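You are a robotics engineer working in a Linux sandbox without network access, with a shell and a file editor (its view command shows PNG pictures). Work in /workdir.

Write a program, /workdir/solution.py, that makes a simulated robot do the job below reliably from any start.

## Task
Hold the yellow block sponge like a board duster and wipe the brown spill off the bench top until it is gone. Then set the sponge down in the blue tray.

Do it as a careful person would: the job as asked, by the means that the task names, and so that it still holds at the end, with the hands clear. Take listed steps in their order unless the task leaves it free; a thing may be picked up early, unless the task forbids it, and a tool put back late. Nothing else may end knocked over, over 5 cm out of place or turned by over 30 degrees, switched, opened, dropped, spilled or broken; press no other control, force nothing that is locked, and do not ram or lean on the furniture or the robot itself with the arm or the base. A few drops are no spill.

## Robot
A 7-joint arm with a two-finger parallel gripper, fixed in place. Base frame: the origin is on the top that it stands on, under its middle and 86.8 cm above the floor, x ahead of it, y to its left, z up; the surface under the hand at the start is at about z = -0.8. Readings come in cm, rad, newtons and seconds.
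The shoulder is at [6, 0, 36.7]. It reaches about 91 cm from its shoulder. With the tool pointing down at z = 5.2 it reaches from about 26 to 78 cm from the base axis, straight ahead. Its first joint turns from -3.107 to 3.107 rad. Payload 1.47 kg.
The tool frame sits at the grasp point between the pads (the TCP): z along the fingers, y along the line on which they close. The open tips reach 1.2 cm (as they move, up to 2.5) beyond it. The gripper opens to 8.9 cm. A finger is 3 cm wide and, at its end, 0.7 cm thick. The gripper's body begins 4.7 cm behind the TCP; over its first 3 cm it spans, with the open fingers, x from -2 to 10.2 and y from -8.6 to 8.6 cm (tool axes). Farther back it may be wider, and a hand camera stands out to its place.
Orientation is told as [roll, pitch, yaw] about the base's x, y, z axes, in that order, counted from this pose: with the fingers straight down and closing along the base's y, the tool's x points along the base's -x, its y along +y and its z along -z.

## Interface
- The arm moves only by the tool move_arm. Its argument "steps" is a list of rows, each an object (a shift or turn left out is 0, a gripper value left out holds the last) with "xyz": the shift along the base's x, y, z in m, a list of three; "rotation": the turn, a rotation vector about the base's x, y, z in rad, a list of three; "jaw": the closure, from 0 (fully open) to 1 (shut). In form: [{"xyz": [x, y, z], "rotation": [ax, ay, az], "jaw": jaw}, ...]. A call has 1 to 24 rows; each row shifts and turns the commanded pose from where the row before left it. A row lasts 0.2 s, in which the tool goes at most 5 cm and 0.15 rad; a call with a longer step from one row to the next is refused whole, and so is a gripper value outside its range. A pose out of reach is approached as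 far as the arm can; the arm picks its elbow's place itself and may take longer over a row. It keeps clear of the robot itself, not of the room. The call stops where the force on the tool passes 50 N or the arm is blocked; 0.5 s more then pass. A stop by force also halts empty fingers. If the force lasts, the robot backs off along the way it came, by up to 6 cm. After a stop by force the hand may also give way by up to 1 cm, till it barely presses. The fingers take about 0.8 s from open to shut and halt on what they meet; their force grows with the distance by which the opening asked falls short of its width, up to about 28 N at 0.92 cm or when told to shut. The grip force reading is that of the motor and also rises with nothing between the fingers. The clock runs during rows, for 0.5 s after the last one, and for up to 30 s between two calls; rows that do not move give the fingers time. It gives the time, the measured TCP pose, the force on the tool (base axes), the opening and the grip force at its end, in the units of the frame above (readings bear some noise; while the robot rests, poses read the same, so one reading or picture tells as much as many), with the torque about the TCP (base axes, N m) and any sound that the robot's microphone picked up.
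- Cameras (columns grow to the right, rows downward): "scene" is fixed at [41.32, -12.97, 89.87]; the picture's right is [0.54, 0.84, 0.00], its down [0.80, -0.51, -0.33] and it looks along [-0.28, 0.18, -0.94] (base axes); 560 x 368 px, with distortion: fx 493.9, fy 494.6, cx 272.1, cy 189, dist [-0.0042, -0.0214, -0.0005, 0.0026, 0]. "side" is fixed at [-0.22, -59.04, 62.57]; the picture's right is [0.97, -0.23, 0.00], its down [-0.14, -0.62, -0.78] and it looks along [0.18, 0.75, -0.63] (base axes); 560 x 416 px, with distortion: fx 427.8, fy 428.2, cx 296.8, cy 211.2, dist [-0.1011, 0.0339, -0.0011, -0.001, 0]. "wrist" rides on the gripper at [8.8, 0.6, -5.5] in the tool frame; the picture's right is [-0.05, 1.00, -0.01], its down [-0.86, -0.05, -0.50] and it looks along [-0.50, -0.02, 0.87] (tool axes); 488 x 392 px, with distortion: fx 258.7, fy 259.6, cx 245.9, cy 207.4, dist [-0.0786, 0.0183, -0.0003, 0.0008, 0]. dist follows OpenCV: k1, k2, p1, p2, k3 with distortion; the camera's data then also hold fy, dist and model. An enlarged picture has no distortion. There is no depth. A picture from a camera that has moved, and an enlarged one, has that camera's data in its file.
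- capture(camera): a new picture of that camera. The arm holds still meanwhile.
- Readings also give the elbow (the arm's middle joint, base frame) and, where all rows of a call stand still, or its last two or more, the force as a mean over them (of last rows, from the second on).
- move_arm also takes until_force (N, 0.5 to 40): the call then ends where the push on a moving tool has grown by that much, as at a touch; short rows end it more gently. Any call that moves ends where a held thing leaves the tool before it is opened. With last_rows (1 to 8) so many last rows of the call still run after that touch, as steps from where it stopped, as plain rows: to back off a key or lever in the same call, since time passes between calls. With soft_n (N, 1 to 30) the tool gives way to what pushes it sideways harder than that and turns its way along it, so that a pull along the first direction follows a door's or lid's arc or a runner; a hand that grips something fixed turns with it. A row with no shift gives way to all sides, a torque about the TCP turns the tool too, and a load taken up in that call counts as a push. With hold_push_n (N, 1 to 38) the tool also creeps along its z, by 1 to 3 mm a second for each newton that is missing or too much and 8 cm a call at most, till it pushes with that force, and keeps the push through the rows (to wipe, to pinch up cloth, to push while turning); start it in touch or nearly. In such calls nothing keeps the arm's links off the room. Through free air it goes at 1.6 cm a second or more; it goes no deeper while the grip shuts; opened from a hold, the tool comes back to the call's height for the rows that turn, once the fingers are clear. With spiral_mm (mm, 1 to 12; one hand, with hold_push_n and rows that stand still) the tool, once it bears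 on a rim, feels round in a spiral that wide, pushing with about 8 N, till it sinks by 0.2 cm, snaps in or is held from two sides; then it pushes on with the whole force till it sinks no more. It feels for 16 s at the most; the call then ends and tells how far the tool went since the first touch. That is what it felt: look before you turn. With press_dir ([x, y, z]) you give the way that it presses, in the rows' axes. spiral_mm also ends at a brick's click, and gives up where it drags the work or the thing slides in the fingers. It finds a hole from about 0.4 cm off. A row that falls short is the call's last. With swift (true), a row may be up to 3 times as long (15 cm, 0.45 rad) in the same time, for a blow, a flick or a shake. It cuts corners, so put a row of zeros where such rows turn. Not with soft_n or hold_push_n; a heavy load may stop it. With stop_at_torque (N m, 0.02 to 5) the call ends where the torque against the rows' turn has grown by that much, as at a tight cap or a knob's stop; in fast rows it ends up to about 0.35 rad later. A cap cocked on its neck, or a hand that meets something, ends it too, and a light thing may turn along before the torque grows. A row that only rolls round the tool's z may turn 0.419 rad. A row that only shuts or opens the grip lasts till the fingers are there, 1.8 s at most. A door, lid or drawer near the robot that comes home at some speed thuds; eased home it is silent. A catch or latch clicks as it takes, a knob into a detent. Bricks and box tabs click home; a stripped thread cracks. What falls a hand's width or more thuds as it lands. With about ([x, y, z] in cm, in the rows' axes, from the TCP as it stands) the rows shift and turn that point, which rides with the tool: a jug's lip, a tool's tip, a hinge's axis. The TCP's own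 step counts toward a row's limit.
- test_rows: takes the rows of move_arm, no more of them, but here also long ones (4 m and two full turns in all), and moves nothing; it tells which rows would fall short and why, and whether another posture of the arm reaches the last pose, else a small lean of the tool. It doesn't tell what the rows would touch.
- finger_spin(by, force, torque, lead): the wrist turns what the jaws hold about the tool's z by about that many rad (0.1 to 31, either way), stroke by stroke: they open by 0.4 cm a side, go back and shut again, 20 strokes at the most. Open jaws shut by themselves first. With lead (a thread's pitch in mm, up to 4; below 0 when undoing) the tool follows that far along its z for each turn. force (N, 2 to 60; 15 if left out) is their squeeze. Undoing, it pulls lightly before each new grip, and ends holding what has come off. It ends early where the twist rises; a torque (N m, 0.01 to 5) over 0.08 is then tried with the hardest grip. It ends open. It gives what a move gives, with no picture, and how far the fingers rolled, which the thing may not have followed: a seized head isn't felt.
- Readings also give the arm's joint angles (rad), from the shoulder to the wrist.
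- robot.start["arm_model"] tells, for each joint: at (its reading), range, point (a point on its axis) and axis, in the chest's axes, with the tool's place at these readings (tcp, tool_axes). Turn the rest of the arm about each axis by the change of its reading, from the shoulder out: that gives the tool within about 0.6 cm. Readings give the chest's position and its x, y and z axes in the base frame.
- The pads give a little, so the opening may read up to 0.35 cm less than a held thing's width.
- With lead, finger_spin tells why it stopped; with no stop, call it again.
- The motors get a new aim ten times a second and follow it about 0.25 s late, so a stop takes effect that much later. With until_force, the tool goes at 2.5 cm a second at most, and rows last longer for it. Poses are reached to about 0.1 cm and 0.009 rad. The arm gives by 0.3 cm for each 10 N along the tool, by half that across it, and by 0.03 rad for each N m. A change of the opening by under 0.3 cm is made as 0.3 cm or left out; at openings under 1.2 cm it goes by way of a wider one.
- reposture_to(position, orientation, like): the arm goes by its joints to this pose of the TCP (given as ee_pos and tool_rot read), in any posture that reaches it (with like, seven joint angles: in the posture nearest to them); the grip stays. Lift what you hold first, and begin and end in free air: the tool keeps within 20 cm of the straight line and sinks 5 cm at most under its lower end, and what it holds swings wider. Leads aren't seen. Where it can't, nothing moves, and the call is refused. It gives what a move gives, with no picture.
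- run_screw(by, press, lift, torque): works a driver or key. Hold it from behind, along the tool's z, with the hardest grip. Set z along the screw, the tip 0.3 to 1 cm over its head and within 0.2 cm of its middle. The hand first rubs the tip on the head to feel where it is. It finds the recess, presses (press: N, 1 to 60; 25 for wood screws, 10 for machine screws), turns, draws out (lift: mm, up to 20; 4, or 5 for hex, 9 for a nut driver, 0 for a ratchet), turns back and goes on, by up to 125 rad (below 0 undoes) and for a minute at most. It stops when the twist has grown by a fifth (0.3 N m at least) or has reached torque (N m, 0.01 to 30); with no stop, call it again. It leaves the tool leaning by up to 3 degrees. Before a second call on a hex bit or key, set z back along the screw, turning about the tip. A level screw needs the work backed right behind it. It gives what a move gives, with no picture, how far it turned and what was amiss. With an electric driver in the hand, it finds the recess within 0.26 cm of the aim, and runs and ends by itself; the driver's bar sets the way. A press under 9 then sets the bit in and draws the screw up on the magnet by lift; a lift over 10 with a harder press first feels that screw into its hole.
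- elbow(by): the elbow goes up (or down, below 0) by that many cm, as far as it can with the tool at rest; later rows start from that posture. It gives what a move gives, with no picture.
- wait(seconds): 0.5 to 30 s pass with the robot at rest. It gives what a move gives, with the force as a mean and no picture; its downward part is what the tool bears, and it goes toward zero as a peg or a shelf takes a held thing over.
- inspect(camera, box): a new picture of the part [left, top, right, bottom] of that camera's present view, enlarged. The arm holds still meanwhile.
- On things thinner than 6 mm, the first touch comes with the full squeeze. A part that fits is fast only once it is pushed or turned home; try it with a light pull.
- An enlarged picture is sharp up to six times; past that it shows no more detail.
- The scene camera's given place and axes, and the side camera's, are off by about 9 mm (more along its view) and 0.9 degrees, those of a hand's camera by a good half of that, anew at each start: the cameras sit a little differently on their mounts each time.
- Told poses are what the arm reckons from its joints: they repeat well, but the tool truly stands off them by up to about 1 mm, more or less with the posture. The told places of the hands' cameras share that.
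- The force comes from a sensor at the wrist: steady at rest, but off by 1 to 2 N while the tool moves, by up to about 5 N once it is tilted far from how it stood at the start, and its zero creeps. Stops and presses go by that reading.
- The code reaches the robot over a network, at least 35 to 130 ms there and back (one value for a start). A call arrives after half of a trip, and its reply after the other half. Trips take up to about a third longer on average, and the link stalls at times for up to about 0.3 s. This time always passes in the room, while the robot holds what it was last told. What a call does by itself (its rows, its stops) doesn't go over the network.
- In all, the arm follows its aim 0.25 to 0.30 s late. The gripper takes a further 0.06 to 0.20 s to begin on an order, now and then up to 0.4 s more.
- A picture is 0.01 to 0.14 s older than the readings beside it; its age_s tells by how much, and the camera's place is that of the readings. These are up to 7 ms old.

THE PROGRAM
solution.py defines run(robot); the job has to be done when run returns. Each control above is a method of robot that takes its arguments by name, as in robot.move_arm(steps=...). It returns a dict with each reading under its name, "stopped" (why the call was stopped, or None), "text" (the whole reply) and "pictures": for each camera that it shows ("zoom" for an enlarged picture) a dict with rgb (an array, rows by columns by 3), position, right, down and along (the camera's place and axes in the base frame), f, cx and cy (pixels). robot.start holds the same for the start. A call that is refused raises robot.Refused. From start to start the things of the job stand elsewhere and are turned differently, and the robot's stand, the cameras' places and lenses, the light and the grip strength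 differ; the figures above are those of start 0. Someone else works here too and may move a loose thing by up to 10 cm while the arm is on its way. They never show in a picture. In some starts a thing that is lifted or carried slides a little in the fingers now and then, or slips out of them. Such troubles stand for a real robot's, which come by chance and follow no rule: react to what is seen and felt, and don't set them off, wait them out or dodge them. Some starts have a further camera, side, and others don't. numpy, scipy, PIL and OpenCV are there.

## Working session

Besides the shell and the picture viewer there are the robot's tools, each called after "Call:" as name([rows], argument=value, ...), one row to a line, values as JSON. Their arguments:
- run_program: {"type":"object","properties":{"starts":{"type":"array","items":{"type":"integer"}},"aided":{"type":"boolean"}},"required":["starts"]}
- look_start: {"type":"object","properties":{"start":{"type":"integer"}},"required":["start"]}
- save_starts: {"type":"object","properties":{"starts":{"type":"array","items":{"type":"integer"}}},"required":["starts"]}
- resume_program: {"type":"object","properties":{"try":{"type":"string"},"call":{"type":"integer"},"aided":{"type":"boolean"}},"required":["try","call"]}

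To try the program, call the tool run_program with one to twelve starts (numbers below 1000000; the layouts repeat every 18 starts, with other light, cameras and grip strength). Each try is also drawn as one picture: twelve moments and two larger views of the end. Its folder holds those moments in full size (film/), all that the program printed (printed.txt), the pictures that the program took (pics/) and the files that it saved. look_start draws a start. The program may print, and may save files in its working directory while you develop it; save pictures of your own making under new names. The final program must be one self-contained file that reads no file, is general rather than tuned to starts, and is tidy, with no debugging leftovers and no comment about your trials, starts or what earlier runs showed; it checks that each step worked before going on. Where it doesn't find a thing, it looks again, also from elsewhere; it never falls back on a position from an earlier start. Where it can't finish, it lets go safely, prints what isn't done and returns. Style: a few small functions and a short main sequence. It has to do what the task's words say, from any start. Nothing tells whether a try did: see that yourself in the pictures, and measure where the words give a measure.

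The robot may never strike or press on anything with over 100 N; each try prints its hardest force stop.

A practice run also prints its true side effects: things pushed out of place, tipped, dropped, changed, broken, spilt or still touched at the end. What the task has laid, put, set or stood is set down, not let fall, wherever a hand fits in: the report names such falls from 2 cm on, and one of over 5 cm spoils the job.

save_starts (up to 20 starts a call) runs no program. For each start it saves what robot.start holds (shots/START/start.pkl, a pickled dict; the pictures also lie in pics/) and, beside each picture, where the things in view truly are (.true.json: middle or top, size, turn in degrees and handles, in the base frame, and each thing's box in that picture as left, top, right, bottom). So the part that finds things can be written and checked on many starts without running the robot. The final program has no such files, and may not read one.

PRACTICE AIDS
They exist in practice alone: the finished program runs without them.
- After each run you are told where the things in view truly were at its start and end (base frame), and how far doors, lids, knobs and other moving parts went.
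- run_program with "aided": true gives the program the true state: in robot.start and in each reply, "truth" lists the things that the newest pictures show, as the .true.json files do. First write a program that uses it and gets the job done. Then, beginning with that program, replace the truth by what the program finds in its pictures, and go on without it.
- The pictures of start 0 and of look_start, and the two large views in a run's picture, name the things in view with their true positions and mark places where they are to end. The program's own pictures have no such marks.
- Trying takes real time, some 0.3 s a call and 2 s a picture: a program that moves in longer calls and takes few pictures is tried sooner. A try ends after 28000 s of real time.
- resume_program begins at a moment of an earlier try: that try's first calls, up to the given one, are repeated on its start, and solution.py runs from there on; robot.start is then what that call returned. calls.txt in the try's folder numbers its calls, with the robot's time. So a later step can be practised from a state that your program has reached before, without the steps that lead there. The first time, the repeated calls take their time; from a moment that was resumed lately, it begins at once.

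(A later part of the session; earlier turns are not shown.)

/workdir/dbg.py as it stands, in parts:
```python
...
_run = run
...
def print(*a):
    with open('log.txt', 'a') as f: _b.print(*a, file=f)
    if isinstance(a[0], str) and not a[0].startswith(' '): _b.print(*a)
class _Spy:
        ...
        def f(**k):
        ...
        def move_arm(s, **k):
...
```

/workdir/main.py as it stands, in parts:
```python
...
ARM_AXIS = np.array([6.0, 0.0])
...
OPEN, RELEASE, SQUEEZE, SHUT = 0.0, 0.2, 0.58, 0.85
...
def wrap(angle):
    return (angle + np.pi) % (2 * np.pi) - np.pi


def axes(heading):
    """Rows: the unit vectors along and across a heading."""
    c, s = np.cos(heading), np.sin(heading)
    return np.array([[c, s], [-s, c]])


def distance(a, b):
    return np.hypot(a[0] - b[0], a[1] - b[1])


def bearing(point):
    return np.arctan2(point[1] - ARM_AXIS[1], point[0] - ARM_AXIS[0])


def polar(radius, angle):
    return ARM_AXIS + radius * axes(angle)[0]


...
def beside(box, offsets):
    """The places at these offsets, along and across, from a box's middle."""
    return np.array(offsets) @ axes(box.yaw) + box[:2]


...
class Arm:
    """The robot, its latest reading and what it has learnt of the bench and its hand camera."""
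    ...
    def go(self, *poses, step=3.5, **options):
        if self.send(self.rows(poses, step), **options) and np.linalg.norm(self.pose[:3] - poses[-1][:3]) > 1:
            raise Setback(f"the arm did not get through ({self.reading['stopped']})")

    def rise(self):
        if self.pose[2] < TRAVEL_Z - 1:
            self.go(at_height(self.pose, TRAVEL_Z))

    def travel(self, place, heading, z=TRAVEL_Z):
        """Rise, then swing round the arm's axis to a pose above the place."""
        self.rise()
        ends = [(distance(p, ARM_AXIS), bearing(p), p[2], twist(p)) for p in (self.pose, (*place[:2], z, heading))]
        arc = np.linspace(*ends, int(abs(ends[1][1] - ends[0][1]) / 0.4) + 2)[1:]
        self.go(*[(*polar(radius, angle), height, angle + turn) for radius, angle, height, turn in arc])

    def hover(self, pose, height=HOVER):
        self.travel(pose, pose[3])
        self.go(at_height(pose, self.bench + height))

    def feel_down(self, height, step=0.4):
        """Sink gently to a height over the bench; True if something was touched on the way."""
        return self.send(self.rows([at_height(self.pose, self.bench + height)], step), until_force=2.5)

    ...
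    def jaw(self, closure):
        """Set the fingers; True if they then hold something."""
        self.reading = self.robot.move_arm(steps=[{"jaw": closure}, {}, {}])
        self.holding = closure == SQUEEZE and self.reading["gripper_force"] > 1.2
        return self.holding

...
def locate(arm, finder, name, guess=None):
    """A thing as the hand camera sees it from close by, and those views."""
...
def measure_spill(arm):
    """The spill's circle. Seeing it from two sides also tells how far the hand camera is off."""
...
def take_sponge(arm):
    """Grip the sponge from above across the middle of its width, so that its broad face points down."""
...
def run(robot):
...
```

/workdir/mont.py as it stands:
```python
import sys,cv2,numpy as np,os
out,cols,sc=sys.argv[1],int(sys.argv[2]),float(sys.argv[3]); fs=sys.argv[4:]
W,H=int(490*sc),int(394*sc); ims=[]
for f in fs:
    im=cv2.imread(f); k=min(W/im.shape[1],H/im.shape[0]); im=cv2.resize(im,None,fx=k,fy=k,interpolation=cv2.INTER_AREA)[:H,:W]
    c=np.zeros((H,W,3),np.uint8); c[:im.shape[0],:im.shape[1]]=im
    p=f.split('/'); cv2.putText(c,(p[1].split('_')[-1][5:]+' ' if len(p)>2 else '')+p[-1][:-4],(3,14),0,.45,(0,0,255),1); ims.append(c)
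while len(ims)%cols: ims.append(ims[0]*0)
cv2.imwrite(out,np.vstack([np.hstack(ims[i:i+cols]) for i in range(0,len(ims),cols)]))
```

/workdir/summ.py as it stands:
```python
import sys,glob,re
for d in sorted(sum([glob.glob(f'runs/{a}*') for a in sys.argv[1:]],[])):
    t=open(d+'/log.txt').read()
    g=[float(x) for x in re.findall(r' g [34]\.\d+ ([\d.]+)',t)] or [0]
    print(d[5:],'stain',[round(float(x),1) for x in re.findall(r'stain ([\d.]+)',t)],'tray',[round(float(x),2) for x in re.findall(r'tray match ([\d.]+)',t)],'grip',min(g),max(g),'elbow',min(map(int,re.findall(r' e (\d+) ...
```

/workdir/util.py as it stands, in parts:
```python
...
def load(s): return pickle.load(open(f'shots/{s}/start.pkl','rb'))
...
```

Call:
run_program(starts=[7000,7001,7002,7016,7015,7007])

```text
start 7000: the program ran to its end; ended at 106 s after 71 calls; force stops 0; side effects: none; picture: runs/010_start7000/film.png
truly, at the start (base frame, cm): cleaning sponge middle [7.7, 35.3, 0.8]; blue strap tray top [41.9, 58.3, -0.4], turned -125.0 degrees; suede brush middle [25.9, 18.9, 0.9], turned 139.0 degrees
truly, at the end (base frame, cm): cleaning sponge middle [41.6, 58.2, 1.2]; blue strap tray top [41.9, 58.3, -0.4], turned -125.0 degrees; strap tray middle [41.9, 58.3, 1.2], turned -125.0 degrees; buckle finisher power switch middle [31.8, 80.7, 4.7], turned to -0.0 degrees (shut 0.0, open 90.0); buckle finisher timer dial middle [37.5, 86.9, 4.7], turned to -0.0 degrees (shut 0.0, open 180.0); insole middle [62.4, 72.4, -0.5], turned 161.0 degrees; buckle finisher lid middle [28.1, 98.0, 17.0], turned to -0.0 degrees (shut 0.0, open 100.0)
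truly, parts that move: cleaner spray trigger turns from 0 (shut) to 20 (open) degrees: -0 at the start, -0 to -0 on the way, -0 at the end; proofer spray trigger turns from 0 (shut) to 20 (open) degrees: -0 at the start, -0 to -0 on the way, -0 at the end; blow station valve button slides from 0 (shut) to 5 (open) mm: -0 at the start, -0 to -0 on the way, -0 at the end; buckle finisher power switch turns from 0 (shut) to 90 (open) degrees: -0 at the start, -0 to -0 on the way, -0 at the end; buckle finisher timer dial turns from 0 (shut) to 180 (open) degrees: -0 at the start, -0 to -0 on the way, -0 at the end; buckle finisher lid turns from 0 (shut) to 100 (open) degrees: -0 at the start, -0 to -0 on the way, -0 at the end; buckle finisher start button slides from 0 (shut) to 5 (open) mm: -0 at the start, -0 to -0 on the way, -0 at the end
Done: the spill is gone. The sponge lies in the tray.

start 7001: the program ran to its end; ended at 106 s after 70 calls; force stops 0; side effects: none; picture: runs/010_start7001/film.png
truly, at the start (base frame, cm): cleaning sponge middle [-0.9, 32.0, 1.1]; blue strap tray top [26.2, 62.4, 0.0], turned 70.0 degrees; cleaner spray trigger middle [-17.6, 54.3, 17.6], turned to -0.0 degrees (shut 0.0, open 20.0); proofer spray trigger middle [-23.2, 30.8, 17.6], turned to -0.0 degrees (shut 0.0, open 20.0); suede brush middle [12.7, 28.4, 1.3], turned 133.0 degrees; cleaner spray middle [-20.2, 56.0, 10.8], turned 147.0 degrees; proofer spray middle [-26.1, 31.8, 10.8], turned 162.0 degrees; dull buckle middle [-3.9, 69.4, 0.4], turned 101.0 degrees; dull buckle middle [1.4, 72.2, 0.4], turned 138.0 degrees; strap tray middle [26.2, 62.4, 1.6], turned 70.0 degrees; dull buckle tray middle [-3.4, 74.7, 1.6], turned 118.0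 degrees
truly, at the end (base frame, cm): cleaning sponge middle [26.0, 62.2, 1.5]; blue strap tray top [26.2, 62.4, 0.0], turned 70.0 degrees; strap tray middle [26.2, 62.4, 1.6], turned 70.0 degrees; buckle finisher power switch middle [21.9, 78.1, 5.1], turned to -0.0 degrees (shut 0.0, open 90.0); buckle finisher timer dial middle [27.4, 84.4, 5.1], turned to -0.0 degrees (shut 0.0, open 180.0); buckle finisher lid middle [17.7, 95.2, 17.4], turned to -0.0 degrees (shut 0.0, open 100.0); dull buckle middle [1.4, 72.2, 0.4], turned 138.0 degrees; insole middle [52.0, 69.8, -0.1], turned 120.0 degrees; buckle finisher start button middle [33.9, 93.1, 3.4], slid to -0.0 (shut 0.0, open 0.5); dull buckle middle [-3.9, 69.4, 0.4], turned 101.0 degrees; dull buckle tray middle [-3.4, 74.7, 1.6], turned 118.0 degrees; dull buckle middle [-2.9, 80.1, 0.4], turned 130.0 degrees
truly, parts that move: cleaner spray trigger turns from 0 (shut) to 20 (open) degrees: -0 at the start, -0 to -0 on the way, -0 at the end; proofer spray trigger turns from 0 (shut) to 20 (open) degrees: -0 at the start, -0 to -0 on the way, -0 at the end; blow station valve button slides from 0 (shut) to 5 (open) mm: -0 at the start, -0 to -0 on the way, -0 at the end; buckle finisher power switch turns from 0 (shut) to 90 (open) degrees: -0 at the start, -0 to -0 on the way, -0 at the end; buckle finisher timer dial turns from 0 (shut) to 180 (open) degrees: -0 at the start, -0 to -0 on the way, -0 at the end; buckle finisher lid turns from 0 (shut) to 100 (open) degrees: -0 at the start, -0 to -0 on the way, -0 at the end; buckle finisher start button slides from 0 (shut) to 5 (open) mm: -0 at the start, -0 to -0 on the way, -0 at the end
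Done: the spill is gone. The sponge lies in the tray.

start 7002: the program ran to its end; ended at 116 s after 123 calls; force stops 0; side effects: none; picture: runs/010_start7002/film.png
truly, at the start (base frame, cm): cleaning sponge middle [44.2, 13.2, 0.7]; blue strap tray top [14.6, -18.0, -0.4], turned 51.0 degrees; cleaner spray trigger middle [52.8, -0.4, 17.2], turned to -0.0 degrees (shut 0.0, open 20.0); dull buckle middle [42.4, -20.9, 0.1], turned -26.0 degrees; dull buckle middle [41.5, -26.8, 0.1], turned 11.0 degrees; dull buckle tray middle [46.4, -24.6, 1.2], turned -9.0 degrees; dull buckle middle [51.3, -22.3, 0.1], turned -32.0 degrees; dull buckle middle [50.3, -28.3, 0.1], turned 2.0 degrees; buckle finisher lid middle [20.9, -48.4, 17.0], turned to -0.0 degrees (shut 0.0, open 100.0); buckle finisher power switch middle [17.9, -31.0, 4.7], turned to -0.0 degrees (shut 0.0, open 90.0); cleaner spray middle [55.2, -2.2, 10.5], turned -36.0 degrees; strap tray middle [14.6, -18.0, 1.2], turned 51.0 degrees; buckle finisher timer dial middle [12.0, -36.9, 4.7], turned to -0.0 degrees (shut 0.0, open 180.0)
truly, at the end (base frame, cm): cleaning sponge middle [13.1, -19.6, 1.1]; blue strap tray top [14.6, -18.0, -0.4], turned 51.0 degrees; buckle finisher power switch middle [17.9, -31.0, 4.7], turned to -0.0 degrees (shut 0.0, open 90.0); strap tray middle [14.6, -18.0, 1.2], turned 51.0 degrees; buckle finisher timer dial middle [12.0, -36.9, 4.7], turned to -0.0 degrees (shut 0.0, open 180.0); buckle finisher lid middle [20.9, -48.4, 17.0], turned to -0.0 degrees (shut 0.0, open 100.0); insole middle [-12.2, -22.5, -0.5], turned -52.0 degrees; dull buckle middle [41.5, -26.8, 0.1], turned 11.0 degrees; dull buckle middle [42.4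, -20.9, 0.1], turned -26.0 degrees; dull buckle tray middle [46.4, -24.6, 1.2], turned -9.0 degrees
truly, parts that move: cleaner spray trigger turns from 0 (shut) to 20 (open) degrees: -0 at the start, -0 to -0 on the way, -0 at the end; buckle finisher lid turns from 0 (shut) to 100 (open) degrees: -0 at the start, -0 to -0 on the way, -0 at the end; buckle finisher power switch turns from 0 (shut) to 90 (open) degrees: -0 at the start, -0 to -0 on the way, -0 at the end; buckle finisher timer dial turns from 0 (shut) to 180 (open) degrees: -0 at the start, -0 to -0 on the way, -0 at the end; proofer spray trigger turns from 0 (shut) to 20 (open) degrees: -0 at the start, -0 to -0 on the way, -0 at the end; blow station valve button slides from 0 (shut) to 5 (open) mm: -0 at the start, -0 to -0 on the way, -0 at the end; buckle finisher start button slides from 0 (shut) to 5 (open) mm: -0 at the start, -0 to -0 on the way, -0 at the end
Done: the spill is gone. The sponge lies in the tray.

start 7016: the program ran to its end; ended at 106 s after 71 calls; force stops 0; side effects: none; picture: runs/010_start7016/film.png
truly, at the start (base frame, cm): cleaning sponge middle [5.6, 31.5, 1.2]; blue strap tray top [48.8, 57.7, 0.1], turned -53.0 degrees; strap tray middle [48.8, 57.7, 1.7], turned -53.0 degrees; suede brush middle [25.8, 15.8, 1.4], turned 111.0 degrees; cleaner spray trigger middle [-4.7, 45.0, 17.7], turned to -0.0 degrees (shut 0.0, open 20.0); buckle finisher power switch middle [29.5, 77.0, 5.2], turned to -0.0 degrees (shut 0.0, open 90.0); dull buckle middle [5.5, 64.2, 0.5], turned 147.0 degrees; cleaner spray middle [-7.5, 46.2, 10.9], turned 157.0 degrees; dull buckle middle [7.2, 69.9, 0.5], turned -176.0 degrees; buckle finisher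 timer dial middle [35.1, 83.3, 5.2], turned to -0.0 degrees (shut 0.0, open 180.0)
truly, at the end (base frame, cm): cleaning sponge middle [49.0, 58.2, 1.6]; blue strap tray top [48.8, 57.7, 0.1], turned -53.0 degrees; strap tray middle [48.8, 57.7, 1.7], turned -53.0 degrees; insole middle [59.3, 69.3, 0.0], turned 123.0 degrees; buckle finisher power switch middle [29.5, 77.0, 5.2], turned to -0.0 degrees (shut 0.0, open 90.0); buckle finisher timer dial middle [35.1, 83.3, 5.2], turned to -0.0 degrees (shut 0.0, open 180.0); buckle finisher start button middle [41.8, 91.8, 3.5], slid to -0.0 (shut 0.0, open 0.5); insole middle [70.6, 82.0, 0.0], turned 92.0 degrees; buckle finisher lid middle [25.6, 94.3, 17.5], turned to -0.0 degrees (shut 0.0, open 100.0)
truly, parts that move: cleaner spray trigger turns from 0 (shut) to 20 (open) degrees: -0 at the start, -0 to -0 on the way, -0 at the end; buckle finisher power switch turns from 0 (shut) to 90 (open) degrees: -0 at the start, -0 to -0 on the way, -0 at the end; buckle finisher timer dial turns from 0 (shut) to 180 (open) degrees: -0 at the start, -0 to -0 on the way, -0 at the end; blow station valve button slides from 0 (shut) to 5 (open) mm: -0 at the start, -0 to -0 on the way, -0 at the end; buckle finisher lid turns from 0 (shut) to 100 (open) degrees: -0 at the start, -0 to -0 on the way, -0 at the end; buckle finisher start button slides from 0 (shut) to 5 (open) mm: -0 at the start, -0 to -0 on the way, -0 at the end
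Done: the spill is gone. The sponge lies in the tray.

start 7015: the program ran to its end; ended at 108 s after 74 calls; force stops 0; side effects: none; picture: runs/010_start7015/film.png
truly, at the start (base frame, cm): cleaning sponge middle [5.0, 28.2, 1.1]; blue strap tray top [51.0, 39.5, 0.0], turned -160.0 degrees; suede brush middle [23.1, 16.4, 1.3], turned 124.0 degrees; cleaner spray trigger middle [0.0, 49.2, 17.6], turned to -0.0 degrees (shut 0.0, open 20.0); strap tray middle [51.0, 39.5, 1.6], turned -160.0 degrees; cleaner spray middle [-2.9, 48.5, 10.8], turned -166.0 degrees
truly, at the end (base frame, cm): cleaning sponge middle [50.6, 39.5, 1.5]; blue strap tray top [51.0, 39.5, 0.0], turned -160.0 degrees; strap tray middle [51.0, 39.5, 1.6], turned -160.0 degrees; insole middle [61.0, 63.4, -0.1], turned 173.0 degrees; buckle finisher power switch middle [31.5, 72.4, 5.1], turned to -0.0 degrees (shut 0.0, open 90.0)
truly, parts that move: cleaner spray trigger turns from 0 (shut) to 20 (open) degrees: -0 at the start, -0 to -0 on the way, -0 at the end; buckle finisher power switch turns from 0 (shut) to 90 (open) degrees: -0 at the start, -0 to -0 on the way, -0 at the end; proofer spray trigger turns from 0 (shut) to 20 (open) degrees: -0 at the start, -0 to -0 on the way, -0 at the end; blow station valve button slides from 0 (shut) to 5 (open) mm: -0 at the start, -0 to -0 on the way, -0 at the end; buckle finisher timer dial turns from 0 (shut) to 180 (open) degrees: -0 at the start, -0 to -0 on the way, -0 at the end
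Done: the spill is gone. The sponge lies in the tray.

start 7007: the program ran to its end; ended at 109 s after 74 calls; force stops 0; side effects: none; picture: runs/010_start7007/film.png
truly, at the start (base frame, cm): cleaning sponge middle [7.5, 28.6, 0.8]; blue strap tray top [43.4, 54.4, -0.3], turned -97.0 degrees; cleaner spray trigger middle [2.0, 45.6, 17.4], turned to -0.0 degrees (shut 0.0, open 20.0); cleaner spray middle [0.2, 48.1, 10.6], turned 126.0 degrees; suede brush middle [24.0, 10.9, 1.0], turned 106.0 degrees; proofer spray trigger middle [-15.0, 36.2, 17.4], turned to -0.0 degrees (shut 0.0, open 20.0); proofer spray middle [-14.8, 39.2, 10.6], turned 88.0 degrees; dull buckle middle [16.1, 61.3, 0.2], turned 100.0 degrees; dull buckle middle [10.2, 62.4, 0.2], turned 62.0 degrees; strap tray middle [43.4, 54.4, 1.3], turned -97.0 degrees; polishing cloth middle [-3.3, 3.4, -0.6], its own corners [[11.1, 3.6, -0.6], [-2.9, 17.4, -0.5], [-17.0, 3.4, -0.6], [-2.9, -10.5, -0.6]], 100% lying open; dull buckle tray middle [14.0, 66.3, 1.3], turned 79.0 degrees
truly, at the end (base frame, cm): cleaning sponge middle [43.2, 54.4, 1.2]; blue strap tray top [43.4, 54.4, -0.3], turned -97.0 degrees; strap tray middle [43.4, 54.4, 1.3], turned -97.0 degrees; buckle finisher power switch middle [38.2, 69.9, 4.8], turned to -0.0 degrees (shut 0.0, open 90.0); buckle finisher timer dial middle [44.7, 75.2, 4.8], turned to -0.0 degrees (shut 0.0, open 180.0); buckle finisher lid middle [37.0, 87.6, 17.1], turned to -0.0 degrees (shut 0.0, open 100.0); insole middle [67.9, 57.8, -0.4], turned 157.0 degrees; buckle finisher start button middle [52.6, 82.6, 3.1], slid to -0.0 (shut 0.0, open 0.5); dull buckle middle [16.1, 61.3, 0.2], turned 100.0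 degrees; dull buckle middle [17.7, 70.1, 0.2], turned 91.0 degrees; dull buckle tray middle [14.0, 66.3, 1.3], turned 79.0 degrees; cleaner spray trigger middle [2.0, 45.6, 17.4], turned to -0.0 degrees (shut 0.0, open 20.0); dull buckle middle [10.2, 62.4, 0.2], turned 62.0 degrees
truly, parts that move: cleaner spray trigger turns from 0 (shut) to 20 (open) degrees: -0 at the start, -0 to -0 on the way, -0 at the end; proofer spray trigger turns from 0 (shut) to 20 (open) degrees: -0 at the start, -0 to -0 on the way, -0 at the end; buckle finisher power switch turns from 0 (shut) to 90 (open) degrees: -0 at the start, -0 to -0 on the way, -0 at the end; blow station valve button slides from 0 (shut) to 5 (open) mm: -0 at the start, -0 to -0 on the way, -0 at the end; buckle finisher timer dial turns from 0 (shut) to 180 (open) degrees: -0 at the start, -0 to -0 on the way, -0 at the end; buckle finisher lid turns from 0 (shut) to 100 (open) degrees: -0 at the start, -0 to -0 on the way, -0 at the end; buckle finisher start button slides from 0 (shut) to 5 (open) mm: -0 at the start, -0 to -0 on the way, -0 at the end
Done: the spill is gone. The sponge lies in the tray.
```

```bash
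cd /workdir && python summ.py 010; grep -h excess runs/010*/log.txt; ls runs/010_start7016 runs/010_start7016/pics runs/010_start7016/film
```

```text
010_start7000 stain [60.2, 0.0] tray [0.93] grip 6.5 8.8 elbow 41 cover [] ['Done: the spill is gone. The sponge lies in the tray.']
010_start7001 stain [59.3, 0.0] tray [0.95] grip 6.1 8.6 elbow 45 cover [] ['Done: the spill is gone. The sponge lies in the tray.']
010_start7002 stain [60.2, 0.0] tray [0.92] grip 5.7 9.0 elbow 41 cover [] ['Done: the spill is gone. The sponge lies in the tray.']
010_start7007 stain [58.0, 0.0] tray [0.9] grip 6.2 8.9 elbow 43 cover [] ['Done: the spill is gone. The sponge lies in the tray.']
010_start7015 stain [58.5, 0.0] tray [0.91] grip 6.2 8.8 elbow 49 cover [] ['Done: the spill is gone. The sponge lies in the tray.']
010_start7016 stain [57.0, 0.0] tray [0.95] grip 6.5 9.0 elbow 42 cover [] ['Done: the spill is gone. The sponge lies in the tray.']
  excess 0.27
  excess 0.22999999999999998
  excess 0.27
  excess 0.31999999999999984
  excess 0.2899999999999996
  excess 0.22999999999999954
runs/010_start7016:
c001_scene.pkl
c004_wrist.pkl
c006_wrist.pkl
c008_wrist.pkl
c009_wrist.pkl
c012_wrist.pkl
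c016_wrist.pkl
c025_wrist.pkl
c027_wrist.pkl
c029_wrist.pkl
c047_wrist.pkl
c049_wrist.pkl
c051_wrist.pkl
c052_scene.pkl
c054_wrist.pkl
c056_wrist.pkl
c058_wrist.pkl
c062_wrist.pkl
c068_wrist.pkl
c069_scene.pkl
c070_wrist.pkl
c071_side.pkl
calls.txt
film
film.png
log.txt
pics
printed.txt
solution.py

runs/010_start7016/film:
00_0s.png
01_6s.png
02_20s.png
03_25s.png
04_41s.png
05_52s.png
06_63s.png
07_75s.png
08_84s.png
09_90s.png
10_101s.png
11_106s.png

runs/010_start7016/pics:
000_scene.json
000_scene.png
000_side.json
000_side.png
000_wrist.json
000_wrist.png
001_scene.json
001_scene.png
005_wrist.json
005_wrist.png
007_wrist.json
007_wrist.png
010_wrist.json
010_wrist.png
011_wrist.json
011_wrist.png
015_wrist.json
015_wrist.png
019_wrist.json
019_wrist.png
031_wrist.json
031_wrist.png
033_wrist.json
033_wrist.png
035_wrist.json
035_wrist.png
060_wrist.json
060_wrist.png
062_wrist.json
062_wrist.png
064_wrist.json
064_wrist.png
065_scene.json
065_scene.png
067_wrist.json
067_wrist.png
069_wrist.json
069_wrist.png
072_wrist.json
072_wrist.png
076_wrist.json
076_wrist.png
084_wrist.json
084_wrist.png
085_scene.json
085_scene.png
086_wrist.json
086_wrist.png
087_side.json
087_side.png
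```

View /workdir/runs/010_start7016/film.png

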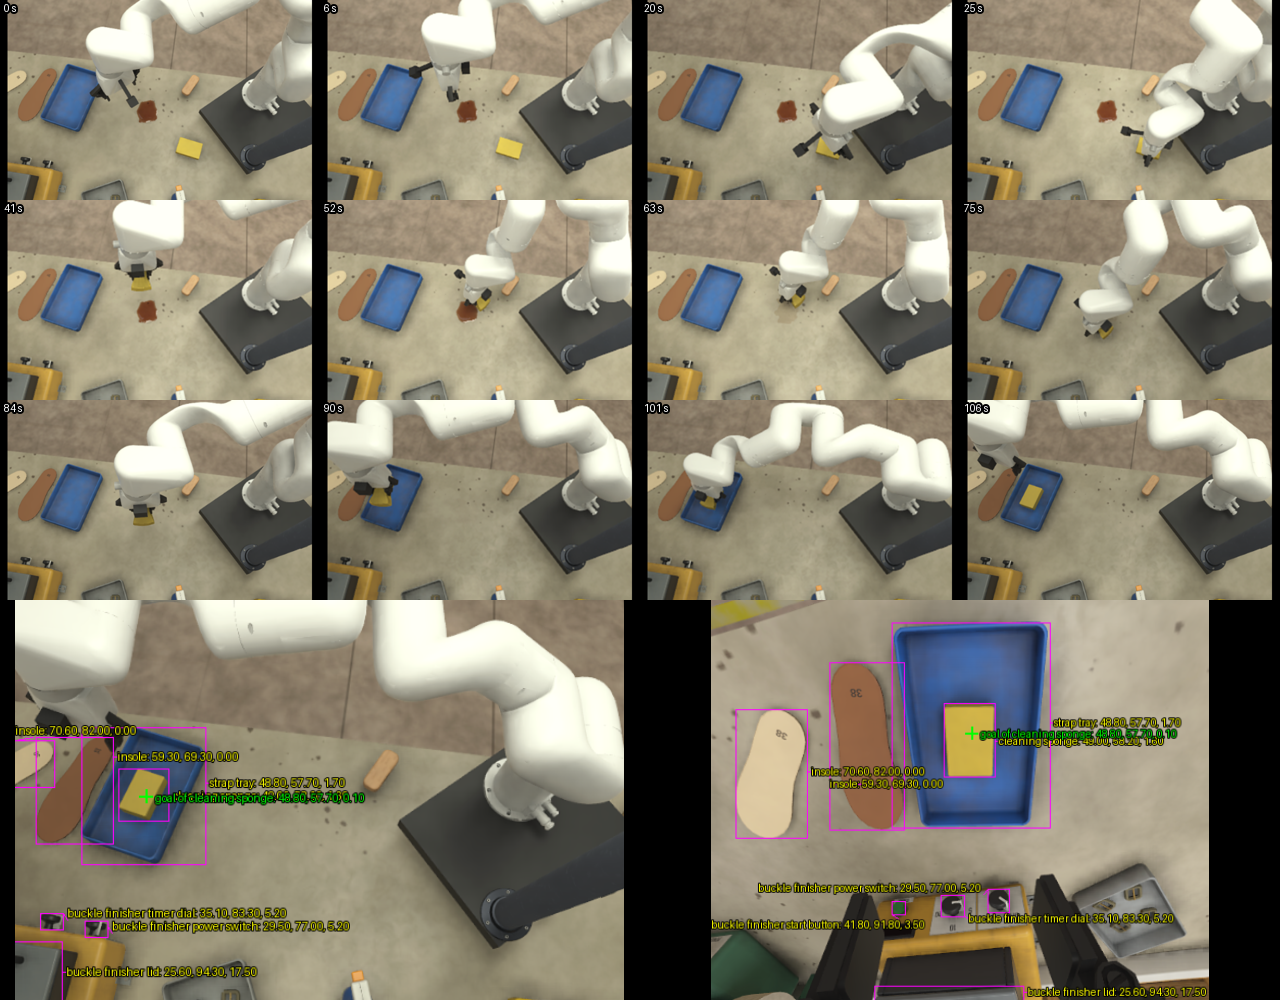

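```bash
cd /workdir && cat > ba.py <<'E'
# before/after wrist pictures of the spill (with sponge in hand) + last wrist picture
import sys,glob,re,subprocess
fs=[]
for d in sorted(sum([glob.glob(f'runs/{a}*') for a in sys.argv[1:]],[])):
    calls=open(d+'/calls.txt').read().splitlines()
    hp=[int(l.split()[0].strip('.:')) for l in calls if 'hold_push' in l]
    w=sorted(glob.glob(d+'/pics/*_wrist.png')); n=[int(f.split('/')[-1][:3]) for f in w]
    before=[f for f,k in zip(w,n) if k<hp[0]][-2]
    after=[f for f,k in zip(w,n) if k>hp[-2]][1]
    fs+=[before,after,w[-1]]
subprocess.run(['python','mont.py','pics/ba.png','6','0.62',*fs])
E
head -5 runs/010_start7000/calls.txt | cut -c1-200; grep -c hold_push runs/010_start7000/calls.txt; python ba.py 010
```

```text
1 0.1 s capture
2 5.6 s move_arm
3 5.6 s capture
4 8.2 s move_arm
5 8.3 s capture
0Traceback (most recent call last):
  File "/workdir/ba.py", line 8, in <module>
    before=[f for f,k in zip(w,n) if k<hp[0]][-2]
                                       ~~^^^
IndexError: list index out of range
```

```bash
cd /workdir && cat > ba.py <<'E'
# before/after wrist pictures of the spill (with sponge in hand) + last wrist picture
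import sys,glob,re,subprocess,numpy as np
fs=[]
for d in sorted(sum([glob.glob(f'runs/{a}*') for a in sys.argv[1:]],[])):
    T={int(l.split()[0]):float(l.split()[1]) for l in open(d+'/calls.txt').read().splitlines()}
    w=sorted(glob.glob(d+'/pics/*_wrist.png')); n=[int(f.split('/')[-1][:3]) for f in w]
    i=int(np.argmax(np.diff(n)))
    fs+=[w[i-1],w[i+2],w[-1]]
subprocess.run(['python','mont.py','pics/ba.png','6','0.62',*fs])
E
python ba.py 010
```

```text
(no output)
```

View /workdir/pics/ba.png

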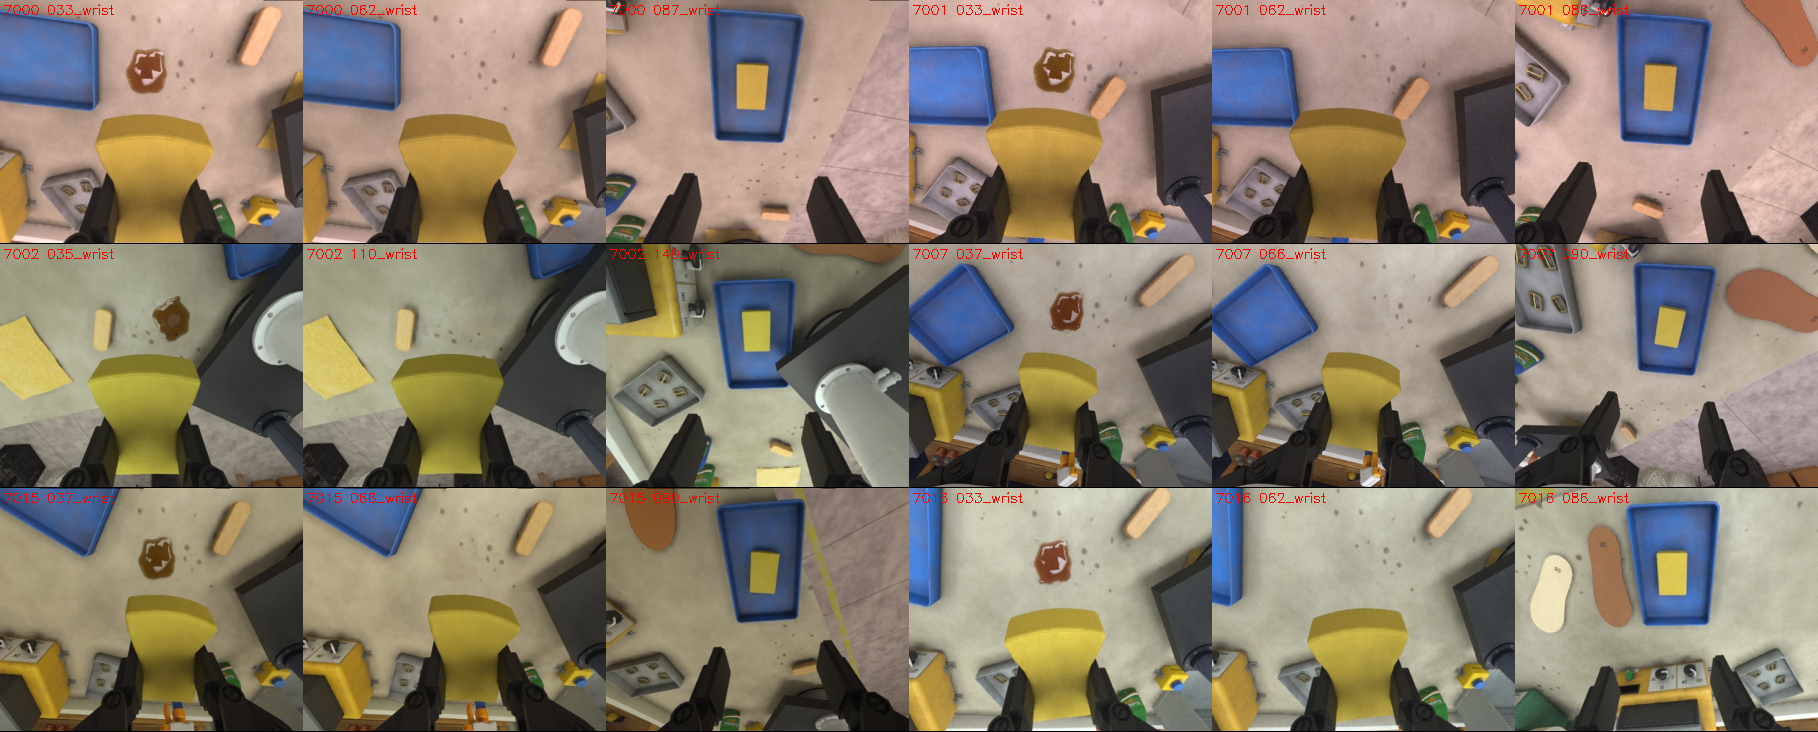

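```bash
cd /workdir && python - <<'E'
import pickle,json,glob
for s in range(1,13):
    d=pickle.load(open(f'shots/{s}/start.pkl','rb'))
    T={}
    for f in glob.glob(f'shots/{s}/pics/*.true.json'):
        j=json.load(open(f))
        for t in (j if isinstance(j,list) else j.get('things',[])): T[t['name']]=t
    sp=T.get('cleaning sponge',{}); tr=T.get('blue strap tray',{})
    print(s,d['ee_pos'],sp.get('centre'),tr.get('top'),tr.get('yaw'),T.get('suede brush',{}).get('centre'))
print(sp)
E
```

```text
1 [51.67, 1.77, 25.16] [19.9, 24.0, 0.9] [60.1, 17.6, -0.2] 118.0 [23.1, 3.6, 1.1]
2 [-1.65, 44.06, 29.63] [0.4, 31.7, 0.9] [28.8, 58.4, -0.2] 32.0 [12.4, 18.5, 1.1]
3 [-8.45, 51.38, 30.86] [6.8, 30.8, 1.3] [39.8, 57.0, 0.2] 169.0 None
4 [24.15, 37.68, 32.24] [3.1, 34.6, 1.1] [41.0, 58.0, 0.0] -95.0 [16.5, 26.2, 1.3]
5 [33.42, 31.0, 23.01] [7.5, 28.6, 0.8] [43.4, 54.4, -0.3] -97.0 [24.0, 10.9, 1.0]
6 [-0.78, 37.5, 21.47] [0.8, 31.2, 0.5] [34.4, 51.7, -0.6] -57.0 [10.4, 23.0, 0.7]
7 [22.93, 31.64, 22.2] [22.0, 23.7, 0.7] [57.1, 23.4, -0.4] -16.0 [27.3, 6.9, 0.9]
8 [46.79, 25.83, 25.12] [0.2, 32.3, 1.0] [38.0, 55.3, -0.1] -128.0 [19.3, 19.4, 1.2]
9 [-4.19, 40.7, 21.76] [8.3, 32.7, 1.2] [35.9, 59.2, 0.0] -86.0 [23.6, 24.3, 1.3]
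10 [28.25, 24.13, 28.05] [11.2, 33.3, 0.5] [47.2, 53.1, -0.6] -165.0 [25.6, 19.8, 0.7]
11 [35.61, 30.68, 21.33] [0.8, 34.4, 0.8] [28.0, 60.7, -0.3] 50.0 [19.9, 26.5, 1.0]
12 [40.96, 19.88, 22.87] [2.7, 34.9, 0.5] [45.1, 49.8, -0.6] 44.0 [22.4, 16.4, 0.7]
{'name': 'cleaning sponge', 'centre': [2.7, 34.9, 0.5], 'corners': [[1.0, 29.9, 0.6], [8.0, 35.3, 0.6], [4.5, 39.8, 0.6], [-2.5, 34.5, 0.6]], 'top_z': 2.0, 'box': [209, 203, 233, 236]}
```

```bash
cd /workdir && cat > stage.py <<'E'


def _raw(arm, xyz=(0, 0, 0), rot=(0, 0, 0), **k):
    n = int(max(np.linalg.norm(xyz) / 1.5, np.linalg.norm(rot) / 0.1)) + 1
    arm.reading = arm.robot.move_arm(steps=[dict(xyz=list(np.array(xyz) / 100 / n), rotation=list(np.array(rot) / n))] * n, **k)

def _roll(arm, place, h, z0, z1, t0):
    k = np.r_[axes(h)[1], 0]
    arm.travel(place, h); arm.jaw(OPEN)
    arm.go((*place, arm.bench + 15, h))
    _raw(arm, rot=-t0 * k); _raw(arm, (0, 0, z0 - 15)); arm.jaw(SQUEEZE if z0 < 4 else 0.8); _raw(arm, (0, 0, 12 - z0))
    _raw(arm, rot=np.pi / 2 * k); _raw(arm, (0, 0, z1 - 12), until_force=3.5); arm.jaw(OPEN); _raw(arm, (0, 0, 12))
    _raw(arm, rot=(t0 - np.pi / 2) * k)

def run(robot):
    kind = {52: 'end', 23: 'edge', -2: 'wall', -8: 'rim', 24: 'corner', 28: 'spill'}[round(robot.start['ee_pos'][0])]
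    spy = _Spy(robot); arm = Arm(spy)
    spill = measure_spill(arm)
    tray, _ = locate(arm, find_tray, 'tray')
    take_sponge(arm)
    if kind in ('end', 'edge'):
        place = polar(distance(arm.pose, ARM_AXIS) + 8, bearing(arm.pose) - 0.25); h = bearing(place) + np.pi / 2
        arm.hover((*place, 0, h)); arm.feel_down(2.5); arm.jaw(OPEN)
        _roll(arm, place - 2 * axes(h)[0], h, 2.9, 5.5, 0.9)
        if kind == 'edge':
            place = place - 3.4 * axes(h)[0]
            _roll(arm, place - 1 * axes(h - np.pi / 2)[0], h - np.pi / 2, 6.5, 3, 0.95)
    else:
        off = {'wall': (0, 4.2), 'rim': (0, 6.8), 'corner': (7.3, -4.2), 'spill': (0, 0)}[kind]
        h = min((tray.yaw, tray.yaw + np.pi), key=lambda a: abs(wrap(a - bearing(tray))))
        place = beside(tray, off) if kind != 'spill' else spill[:2] + (2, 0)
        arm.hover((*place, 0, h)); arm.feel_down(7.5 if kind != 'spill' else 4); arm.jaw(RELEASE)
    arm.rise()
    print('STAGED', kind, spy.n)
    spy.start = dict(arm.reading, pictures=robot.start['pictures'])
    if kind == 'spill':
        globals()['measure_spill'] = lambda arm: spill
    _run(spy)
    for c in robot.start['pictures']: spy.capture(camera=c)
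E
cat main.py dbg.py stage.py > solution.py
```

```text
(no output)
```

Call:
run_program(starts=[1,7,2,3,4,10], aided=true)

```text
start 1: the program ran to its end; ended at 208 s after 129 calls; force stops 0; side effects: none; picture: runs/011_start1/film.png
truly, at the start (base frame, cm): cleaning sponge middle [19.9, 24.0, 0.9]; blue strap tray top [60.1, 17.6, -0.2], turned 118.0 degrees; strap tray middle [60.1, 17.6, 1.4], turned 118.0 degrees; suede brush middle [23.1, 3.6, 1.1], turned 66.0 degrees; insole middle [84.0, 15.4, -0.3], turned 133.0 degrees
truly, at the end (base frame, cm): cleaning sponge middle [60.2, 17.9, 1.3]; blue strap tray top [60.1, 17.6, -0.2], turned 118.0 degrees; strap tray middle [60.1, 17.6, 1.4], turned 118.0 degrees; buckle finisher power switch middle [68.2, 41.6, 4.9], turned to -0.0 degrees (shut 0.0, open 90.0); insole middle [84.0, 15.4, -0.3], turned 133.0 degrees; buckle finisher timer dial middle [76.5, 42.5, 4.9], turned to -0.0 degrees (shut 0.0, open 180.0); dull buckle middle [46.8, 48.0, 0.2], turned 138.0 degrees; dull buckle middle [41.5, 45.2, 0.2], turned 100.0 degrees; buckle finisher lid middle [76.9, 57.0, 17.2], turned to -0.0 degrees (shut 0.0, open 100.0)
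truly, parts that move: cleaner spray trigger turns from 0 (shut) to 20 (open) degrees: -0 at the start, -0 to -0 on the way, -0 at the end; buckle finisher power switch turns from 0 (shut) to 90 (open) degrees: -0 at the start, -0 to -0 on the way, -0 at the end; buckle finisher timer dial turns from 0 (shut) to 180 (open) degrees: -0 at the start, -0 to -0 on the way, -0 at the end; buckle finisher lid turns from 0 (shut) to 100 (open) degrees: -0 at the start, -0 to -0 on the way, -0 at the end; buckle finisher start button slides from 0 (shut) to 5 (open) mm: -0 at the start, -0 to -0 on the way, -0 at the end; proofer spray trigger turns from 0 (shut) to 20 (open) degrees: -0 at the start, -0 to -0 on the way, -0 at the end; blow station valve button slides from 0 (shut) to 5 (open) mm: -0 at the start, -0 to -0 on the way, -0 at the end
STAGED end 48
Done: the spill is gone. The sponge lies in the tray.

start 7: the program ran to its end; ended at 235 s after 138 calls; force stops 0; side effects: none; picture: runs/011_start7/film.png
truly, at the start (base frame, cm): cleaning sponge middle [22.0, 23.7, 0.7]; blue strap tray top [57.1, 23.4, -0.4], turned -16.0 degrees; cleaner spray trigger middle [24.4, 42.6, 17.2], turned to -0.0 degrees (shut 0.0, open 20.0); cleaner spray middle [22.4, 44.8, 10.4], turned 133.0 degrees; proofer spray trigger middle [0.2, 43.9, 17.2], turned to -0.0 degrees (shut 0.0, open 20.0); proofer spray middle [2.3, 46.1, 10.4], turned 46.0 degrees; suede brush middle [27.3, 6.9, 0.9], turned 114.0 degrees; dull buckle middle [41.1, 48.6, 0.0], turned 70.0 degrees; blow station valve button middle [-7.9, 40.4, 5.2], slid to -0.0 (shut 0.0, open 0.5); dull buckle middle [47.0, 48.2, 0.0], turned 107.0 degrees; dull buckle tray middle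 [44.3, 52.9, 1.2], turned 87.0 degrees; dull buckle middle [41.6, 57.6, 0.0], turned 64.0 degrees; polishing cloth middle [-1.2, 9.0, -0.8], its own corners [[10.8, 1.0, -0.8], [7.1, 20.4, -0.7], [-12.5, 16.7, -0.8], [-8.8, -2.7, -0.7]], 100% lying open; strap tray middle [57.1, 23.4, 1.2], turned -16.0 degrees; dull buckle middle [47.5, 57.2, 0.0], turned 98.0 degrees
truly, at the end (base frame, cm): cleaning sponge middle [57.0, 23.3, 1.1]; blue strap tray top [57.0, 23.4, -0.4], turned -16.0 degrees; strap tray middle [57.0, 23.4, 1.2], turned -16.0 degrees; buckle finisher power switch middle [70.6, 40.4, 4.7], turned to -0.0 degrees (shut 0.0, open 90.0); dull buckle middle [47.0, 48.2, 0.0], turned 107.0 degrees; cleaner spray trigger middle [24.4, 42.6, 17.2], turned to -0.0 degrees (shut 0.0, open 20.0); buckle finisher lid middle [79.7, 55.6, 17.0], turned to -0.0 degrees (shut 0.0, open 100.0); dull buckle middle [41.1, 48.6, 0.0], turned 70.0 degrees; insole middle [87.2, 13.4, -0.5], turned 118.0 degrees; dull buckle tray middle [44.3, 52.9, 1.2], turned 87.0 degrees; suede brush middle [27.3, 6.9, 0.9], turned 114.0 degrees
truly, parts that move: cleaner spray trigger turns from 0 (shut) to 20 (open) degrees: -0 at the start, -0 to -0 on the way, -0 at the end; proofer spray trigger turns from 0 (shut) to 20 (open) degrees: -0 at the start, -0 to -0 on the way, -0 at the end; blow station valve button slides from 0 (shut) to 5 (open) mm: -0 at the start, -0 to -0 on the way, -0 at the end; buckle finisher power switch turns from 0 (shut) to 90 (open) degrees: -0 at the start, -0 to -0 on the way, -0 at the end; buckle finisher lid turns from 0 (shut) to 100 (open) degrees: -0 at the start, -0 to -0 on the way, -0 at the end; buckle finisher timer dial turns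 from 0 (shut) to 180 (open) degrees: -0 at the start, -0 to -0 on the way, -0 at the end
STAGED edge 58
Done: the spill is gone. The sponge lies in the tray.

start 2: the program ran to its end; ended at 183 s after 118 calls; force stops 0; side effects: none; picture: runs/011_start2/film.png
truly, at the start (base frame, cm): cleaning sponge middle [0.4, 31.7, 0.9]; blue strap tray top [28.8, 58.4, -0.2], turned 32.0 degrees; cleaner spray trigger middle [-8.2, 55.2, 17.4], turned to -0.0 degrees (shut 0.0, open 20.0); cleaner spray middle [-11.2, 55.9, 10.6], turned 168.0 degrees; proofer spray middle [-30.7, 43.5, 10.6], turned 91.0 degrees; dull buckle middle [-5.1, 67.5, 0.2], turned 142.0 degrees; suede brush middle [12.4, 18.5, 1.1], turned 146.0 degrees; dull buckle tray middle [-8.3, 71.9, 1.4], turned 159.0 degrees; dull buckle middle [-3.0, 73.1, 0.2], turned 179.0 degrees; dull buckle middle [-13.5, 70.7, 0.2], turned 137.0 degrees; strap tray middle [28.8, 58.4, 1.4], turned 32.0 degrees; dull buckle middle [-11.4, 76.3, 0.2], turned 171.0 degrees; blow station valve button middle [-32.7, 22.8, 5.4], slid to -0.0 (shut 0.0, open 0.5)
truly, at the end (base frame, cm): cleaning sponge middle [28.1, 60.2, 1.3]; blue strap tray top [27.9, 60.3, -0.2], turned 34.0 degrees; strap tray middle [27.9, 60.3, 1.4], turned 34.0 degrees; buckle finisher power switch middle [23.4, 77.7, 4.9], turned to -0.0 degrees (shut 0.0, open 90.0); buckle finisher timer dial middle [29.0, 84.0, 4.9], turned to -0.0 degrees (shut 0.0, open 180.0); buckle finisher lid middle [19.3, 94.9, 17.2], turned to -0.0 degrees (shut 0.0, open 100.0); cleaner spray trigger middle [-8.2, 55.2, 17.4], turned to -0.0 degrees (shut 0.0, open 20.0); insole middle [52.7, 69.7, -0.3], turned 164.0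 degrees; buckle finisher start button middle [35.5, 92.7, 3.2], slid to -0.0 (shut 0.0, open 0.5); dull buckle middle [-3.0, 73.1, 0.2], turned 179.0 degrees; dull buckle middle [-5.1, 67.5, 0.2], turned 142.0 degrees
truly, parts that move: cleaner spray trigger turns from 0 (shut) to 20 (open) degrees: -0 at the start, -0 to -0 on the way, -0 at the end; blow station valve button slides from 0 (shut) to 5 (open) mm: -0 at the start, -0 to -0 on the way, -0 at the end; buckle finisher power switch turns from 0 (shut) to 90 (open) degrees: -0 at the start, -0 to -0 on the way, -0 at the end; buckle finisher timer dial turns from 0 (shut) to 180 (open) degrees: -0 at the start, -0 to -0 on the way, -0 at the end; buckle finisher lid turns from 0 (shut) to 100 (open) degrees: -0 at the start, -0 to -0 on the way, -0 at the end; buckle finisher start button slides from 0 (shut) to 5 (open) mm: -0 at the start, -0 to -0 on the way, -0 at the end; proofer spray trigger turns from 0 (shut) to 20 (open) degrees: -0 at the start, -0 to -0 on the way, -0 at the end
STAGED wall 31
Setback: the sponge slipped out of the fingers
Done: the spill is gone. The sponge lies in the tray.

start 3: the program ran to its end; ended at 428 s after 361 calls; force stops 0; side effects: sponge is still touched; sponge was laid on the spill, not wiped over it; picture: runs/011_start3/film.png
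truly, at the start (base frame, cm): cleaning sponge middle [6.8, 30.8, 1.3]; blue strap tray top [39.8, 57.0, 0.2], turned 169.0 degrees; cleaner spray trigger middle [-3.5, 44.8, 17.8], turned to -0.0 degrees (shut 0.0, open 20.0); cleaner spray middle [-6.5, 43.9, 11.0], turned -165.0 degrees; proofer spray trigger middle [-25.7, 34.1, 17.8], turned to -0.0 degrees (shut 0.0, open 20.0); proofer spray middle [-27.3, 36.8, 11.0], turned 120.0 degrees; dull buckle middle [3.5, 66.3, 0.6], turned 80.0 degrees; dull buckle middle [9.4, 67.0, 0.6], turned 117.0 degrees; dull buckle tray middle [5.9, 71.1, 1.8], turned 97.0 degrees; dull buckle middle [2.4, 75.2, 0.6], turned 74.0 degrees; dull buckle middle [8.4, 75.9, 0.6], turned 108.0 degrees; blow station valve button middle [-26.2, 21.7, 5.8], slid to -0.0 (shut 0.0, open 0.5)
truly, at the end (base frame, cm): cleaning sponge middle [29.2, 38.9, 26.1]; blue strap tray top [39.8, 57.0, 0.2], turned 169.0 degrees; suede brush middle [17.7, 23.5, 1.5], turned 134.0 degrees; strap tray middle [39.8, 57.0, 1.8], turned 169.0 degrees; cleaner spray trigger middle [-3.5, 44.8, 17.8], turned to -0.0 degrees (shut 0.0, open 20.0); cleaner spray middle [-6.5, 43.9, 11.0], turned -165.0 degrees
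truly, parts that move: cleaner spray trigger turns from 0 (shut) to 20 (open) degrees: -0 at the start, -0 to -0 on the way, -0 at the end; proofer spray trigger turns from 0 (shut) to 20 (open) degrees: -0 at the start, -0 to -0 on the way, -0 at the end; blow station valve button slides from 0 (shut) to 5 (open) mm: -0 at the start, -0 to -0 on the way, -0 at the end; buckle finisher power switch turns from 0 (shut) to 90 (open) degrees: -0 at the start, -0 to -0 on the way, -0 at the end; buckle finisher timer dial turns from 0 (shut) to 180 (open) degrees: -0 at the start, -0 to -0 on the way, -0 at the end; buckle finisher lid turns from 0 (shut) to 100 (open) degrees: -0 at the start, -0 to -0 on the way, -0 at the end; buckle finisher start button slides from 0 (shut) to 5 (open) mm: -0 at the start, -0 to -0 on the way, -0 at the end
STAGED rim 32
Setback: the spill was not found
Setback: the spill was not found
Setback: the spill was not found
Setback: the spill was not found
Setback: the spill was not found
Setback: the spill was not found
Setback: the spill was not found
Setback: the spill was not found
Not done: wiping up the spill and setting the sponge down in the tray.

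start 4: the program ran to its end; ended at 317 s after 243 calls; force stops 0; side effects: sponge was laid on the spill, not wiped over it; picture: runs/011_start4/film.png
truly, at the start (base frame, cm): cleaning sponge middle [3.1, 34.6, 1.1]; blue strap tray top [41.0, 58.0, 0.0], turned -95.0 degrees; suede brush middle [16.5, 26.2, 1.3], turned 119.0 degrees; strap tray middle [41.0, 58.0, 1.6], turned -95.0 degrees
truly, at the end (base frame, cm): cleaning sponge middle [47.8, 62.9, 3.0]; blue strap tray top [43.3, 57.9, 0.0], turned -103.0 degrees; suede brush middle [16.5, 26.2, 1.3], turned 119.0 degrees
truly, parts that move: buckle finisher power switch turns from 0 (shut) to 90 (open) degrees: -0 at the start, -0 to -0 on the way, -0 at the end; cleaner spray trigger turns from 0 (shut) to 20 (open) degrees: -0 at the start, -0 to -0 on the way, -0 at the end; buckle finisher timer dial turns from 0 (shut) to 180 (open) degrees: -0 at the start, -0 to -0 on the way, -0 at the end; proofer spray trigger turns from 0 (shut) to 20 (open) degrees: -0 at the start, -0 to -0 on the way, -0 at the end; blow station valve button slides from 0 (shut) to 5 (open) mm: -0 at the start, -0 to -0 on the way, -0 at the end; buckle finisher lid turns from 0 (shut) to 100 (open) degrees: -0 at the start, -0 to -0 on the way, -0 at the end; buckle finisher start button slides from 0 (shut) to 5 (open) mm: -0 at the start, -0 to -0 on the way, -0 at the end
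STAGED corner 32
Setback: the sponge slipped out of the fingers
Setback: the sponge was not found
Setback: the sponge was not found
Setback: the sponge was not found
Setback: the sponge was not found
Setback: the sponge was not found
Setback: the sponge was not found
Setback: the sponge was not found
Not done: wiping up the spill and setting the sponge down in the tray.

start 10: the program ran to its end; ended at 143 s after 94 calls; force stops 0; side effects: none; picture: runs/011_start10/film.png
truly, at the start (base frame, cm): cleaning sponge middle [11.2, 33.3, 0.5]; blue strap tray top [47.2, 53.1, -0.6], turned -165.0 degrees; suede brush middle [25.6, 19.8, 0.7], turned 102.0 degrees; polishing cloth middle [0.1, 8.2, -0.9], its own corners [[14.5, 8.2, -0.9], [0.6, 22.2, -0.8], [-13.6, 8.4, -0.9], [0.2, -5.7, -0.9]], 100% lying open; strap tray middle [47.2, 53.1, 1.0], turned -165.0 degrees
truly, at the end (base frame, cm): cleaning sponge middle [47.1, 53.0, 0.9]; blue strap tray top [47.2, 53.1, -0.6], turned -165.0 degrees; strap tray middle [47.2, 53.1, 1.0], turned -165.0 degrees; buckle finisher power switch middle [42.5, 74.1, 4.5], turned to -0.0 degrees (shut 0.0, open 90.0); buckle finisher timer dial middle [49.1, 79.3, 4.5], turned to -0.0 degrees (shut 0.0, open 180.0); insole middle [70.6, 61.7, -0.7], turned 127.0 degrees; buckle finisher lid middle [41.6, 91.8, 16.8], turned to -0.0 degrees (shut 0.0, open 100.0); buckle finisher start button middle [57.1, 86.6, 2.8], slid to -0.0 (shut 0.0, open 0.5)
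truly, parts that move: buckle finisher power switch turns from 0 (shut) to 90 (open) degrees: -0 at the start, -0 to -0 on the way, -0 at the end; buckle finisher timer dial turns from 0 (shut) to 180 (open) degrees: -0 at the start, -0 to -0 on the way, -0 at the end; buckle finisher lid turns from 0 (shut) to 100 (open) degrees: -0 at the start, -0 to -0 on the way, -0 at the end; cleaner spray trigger turns from 0 (shut) to 20 (open) degrees: -0 at the start, -0 to -0 on the way, -0 at the end; proofer spray trigger turns from 0 (shut) to 20 (open) degrees: -0 at the start, -0 to -0 on the way, -0 at the end; blow station valve button slides from 0 (shut) to 5 (open) mm: -0 at the start, -0 to -0 on the way, -0 at the end; buckle finisher start button slides from 0 (shut) to 5 (open) mm: -0 at the start, -0 to -0 on the way, -0 at the end
STAGED spill 31
Done: the spill is gone. The sponge lies in the tray.
```

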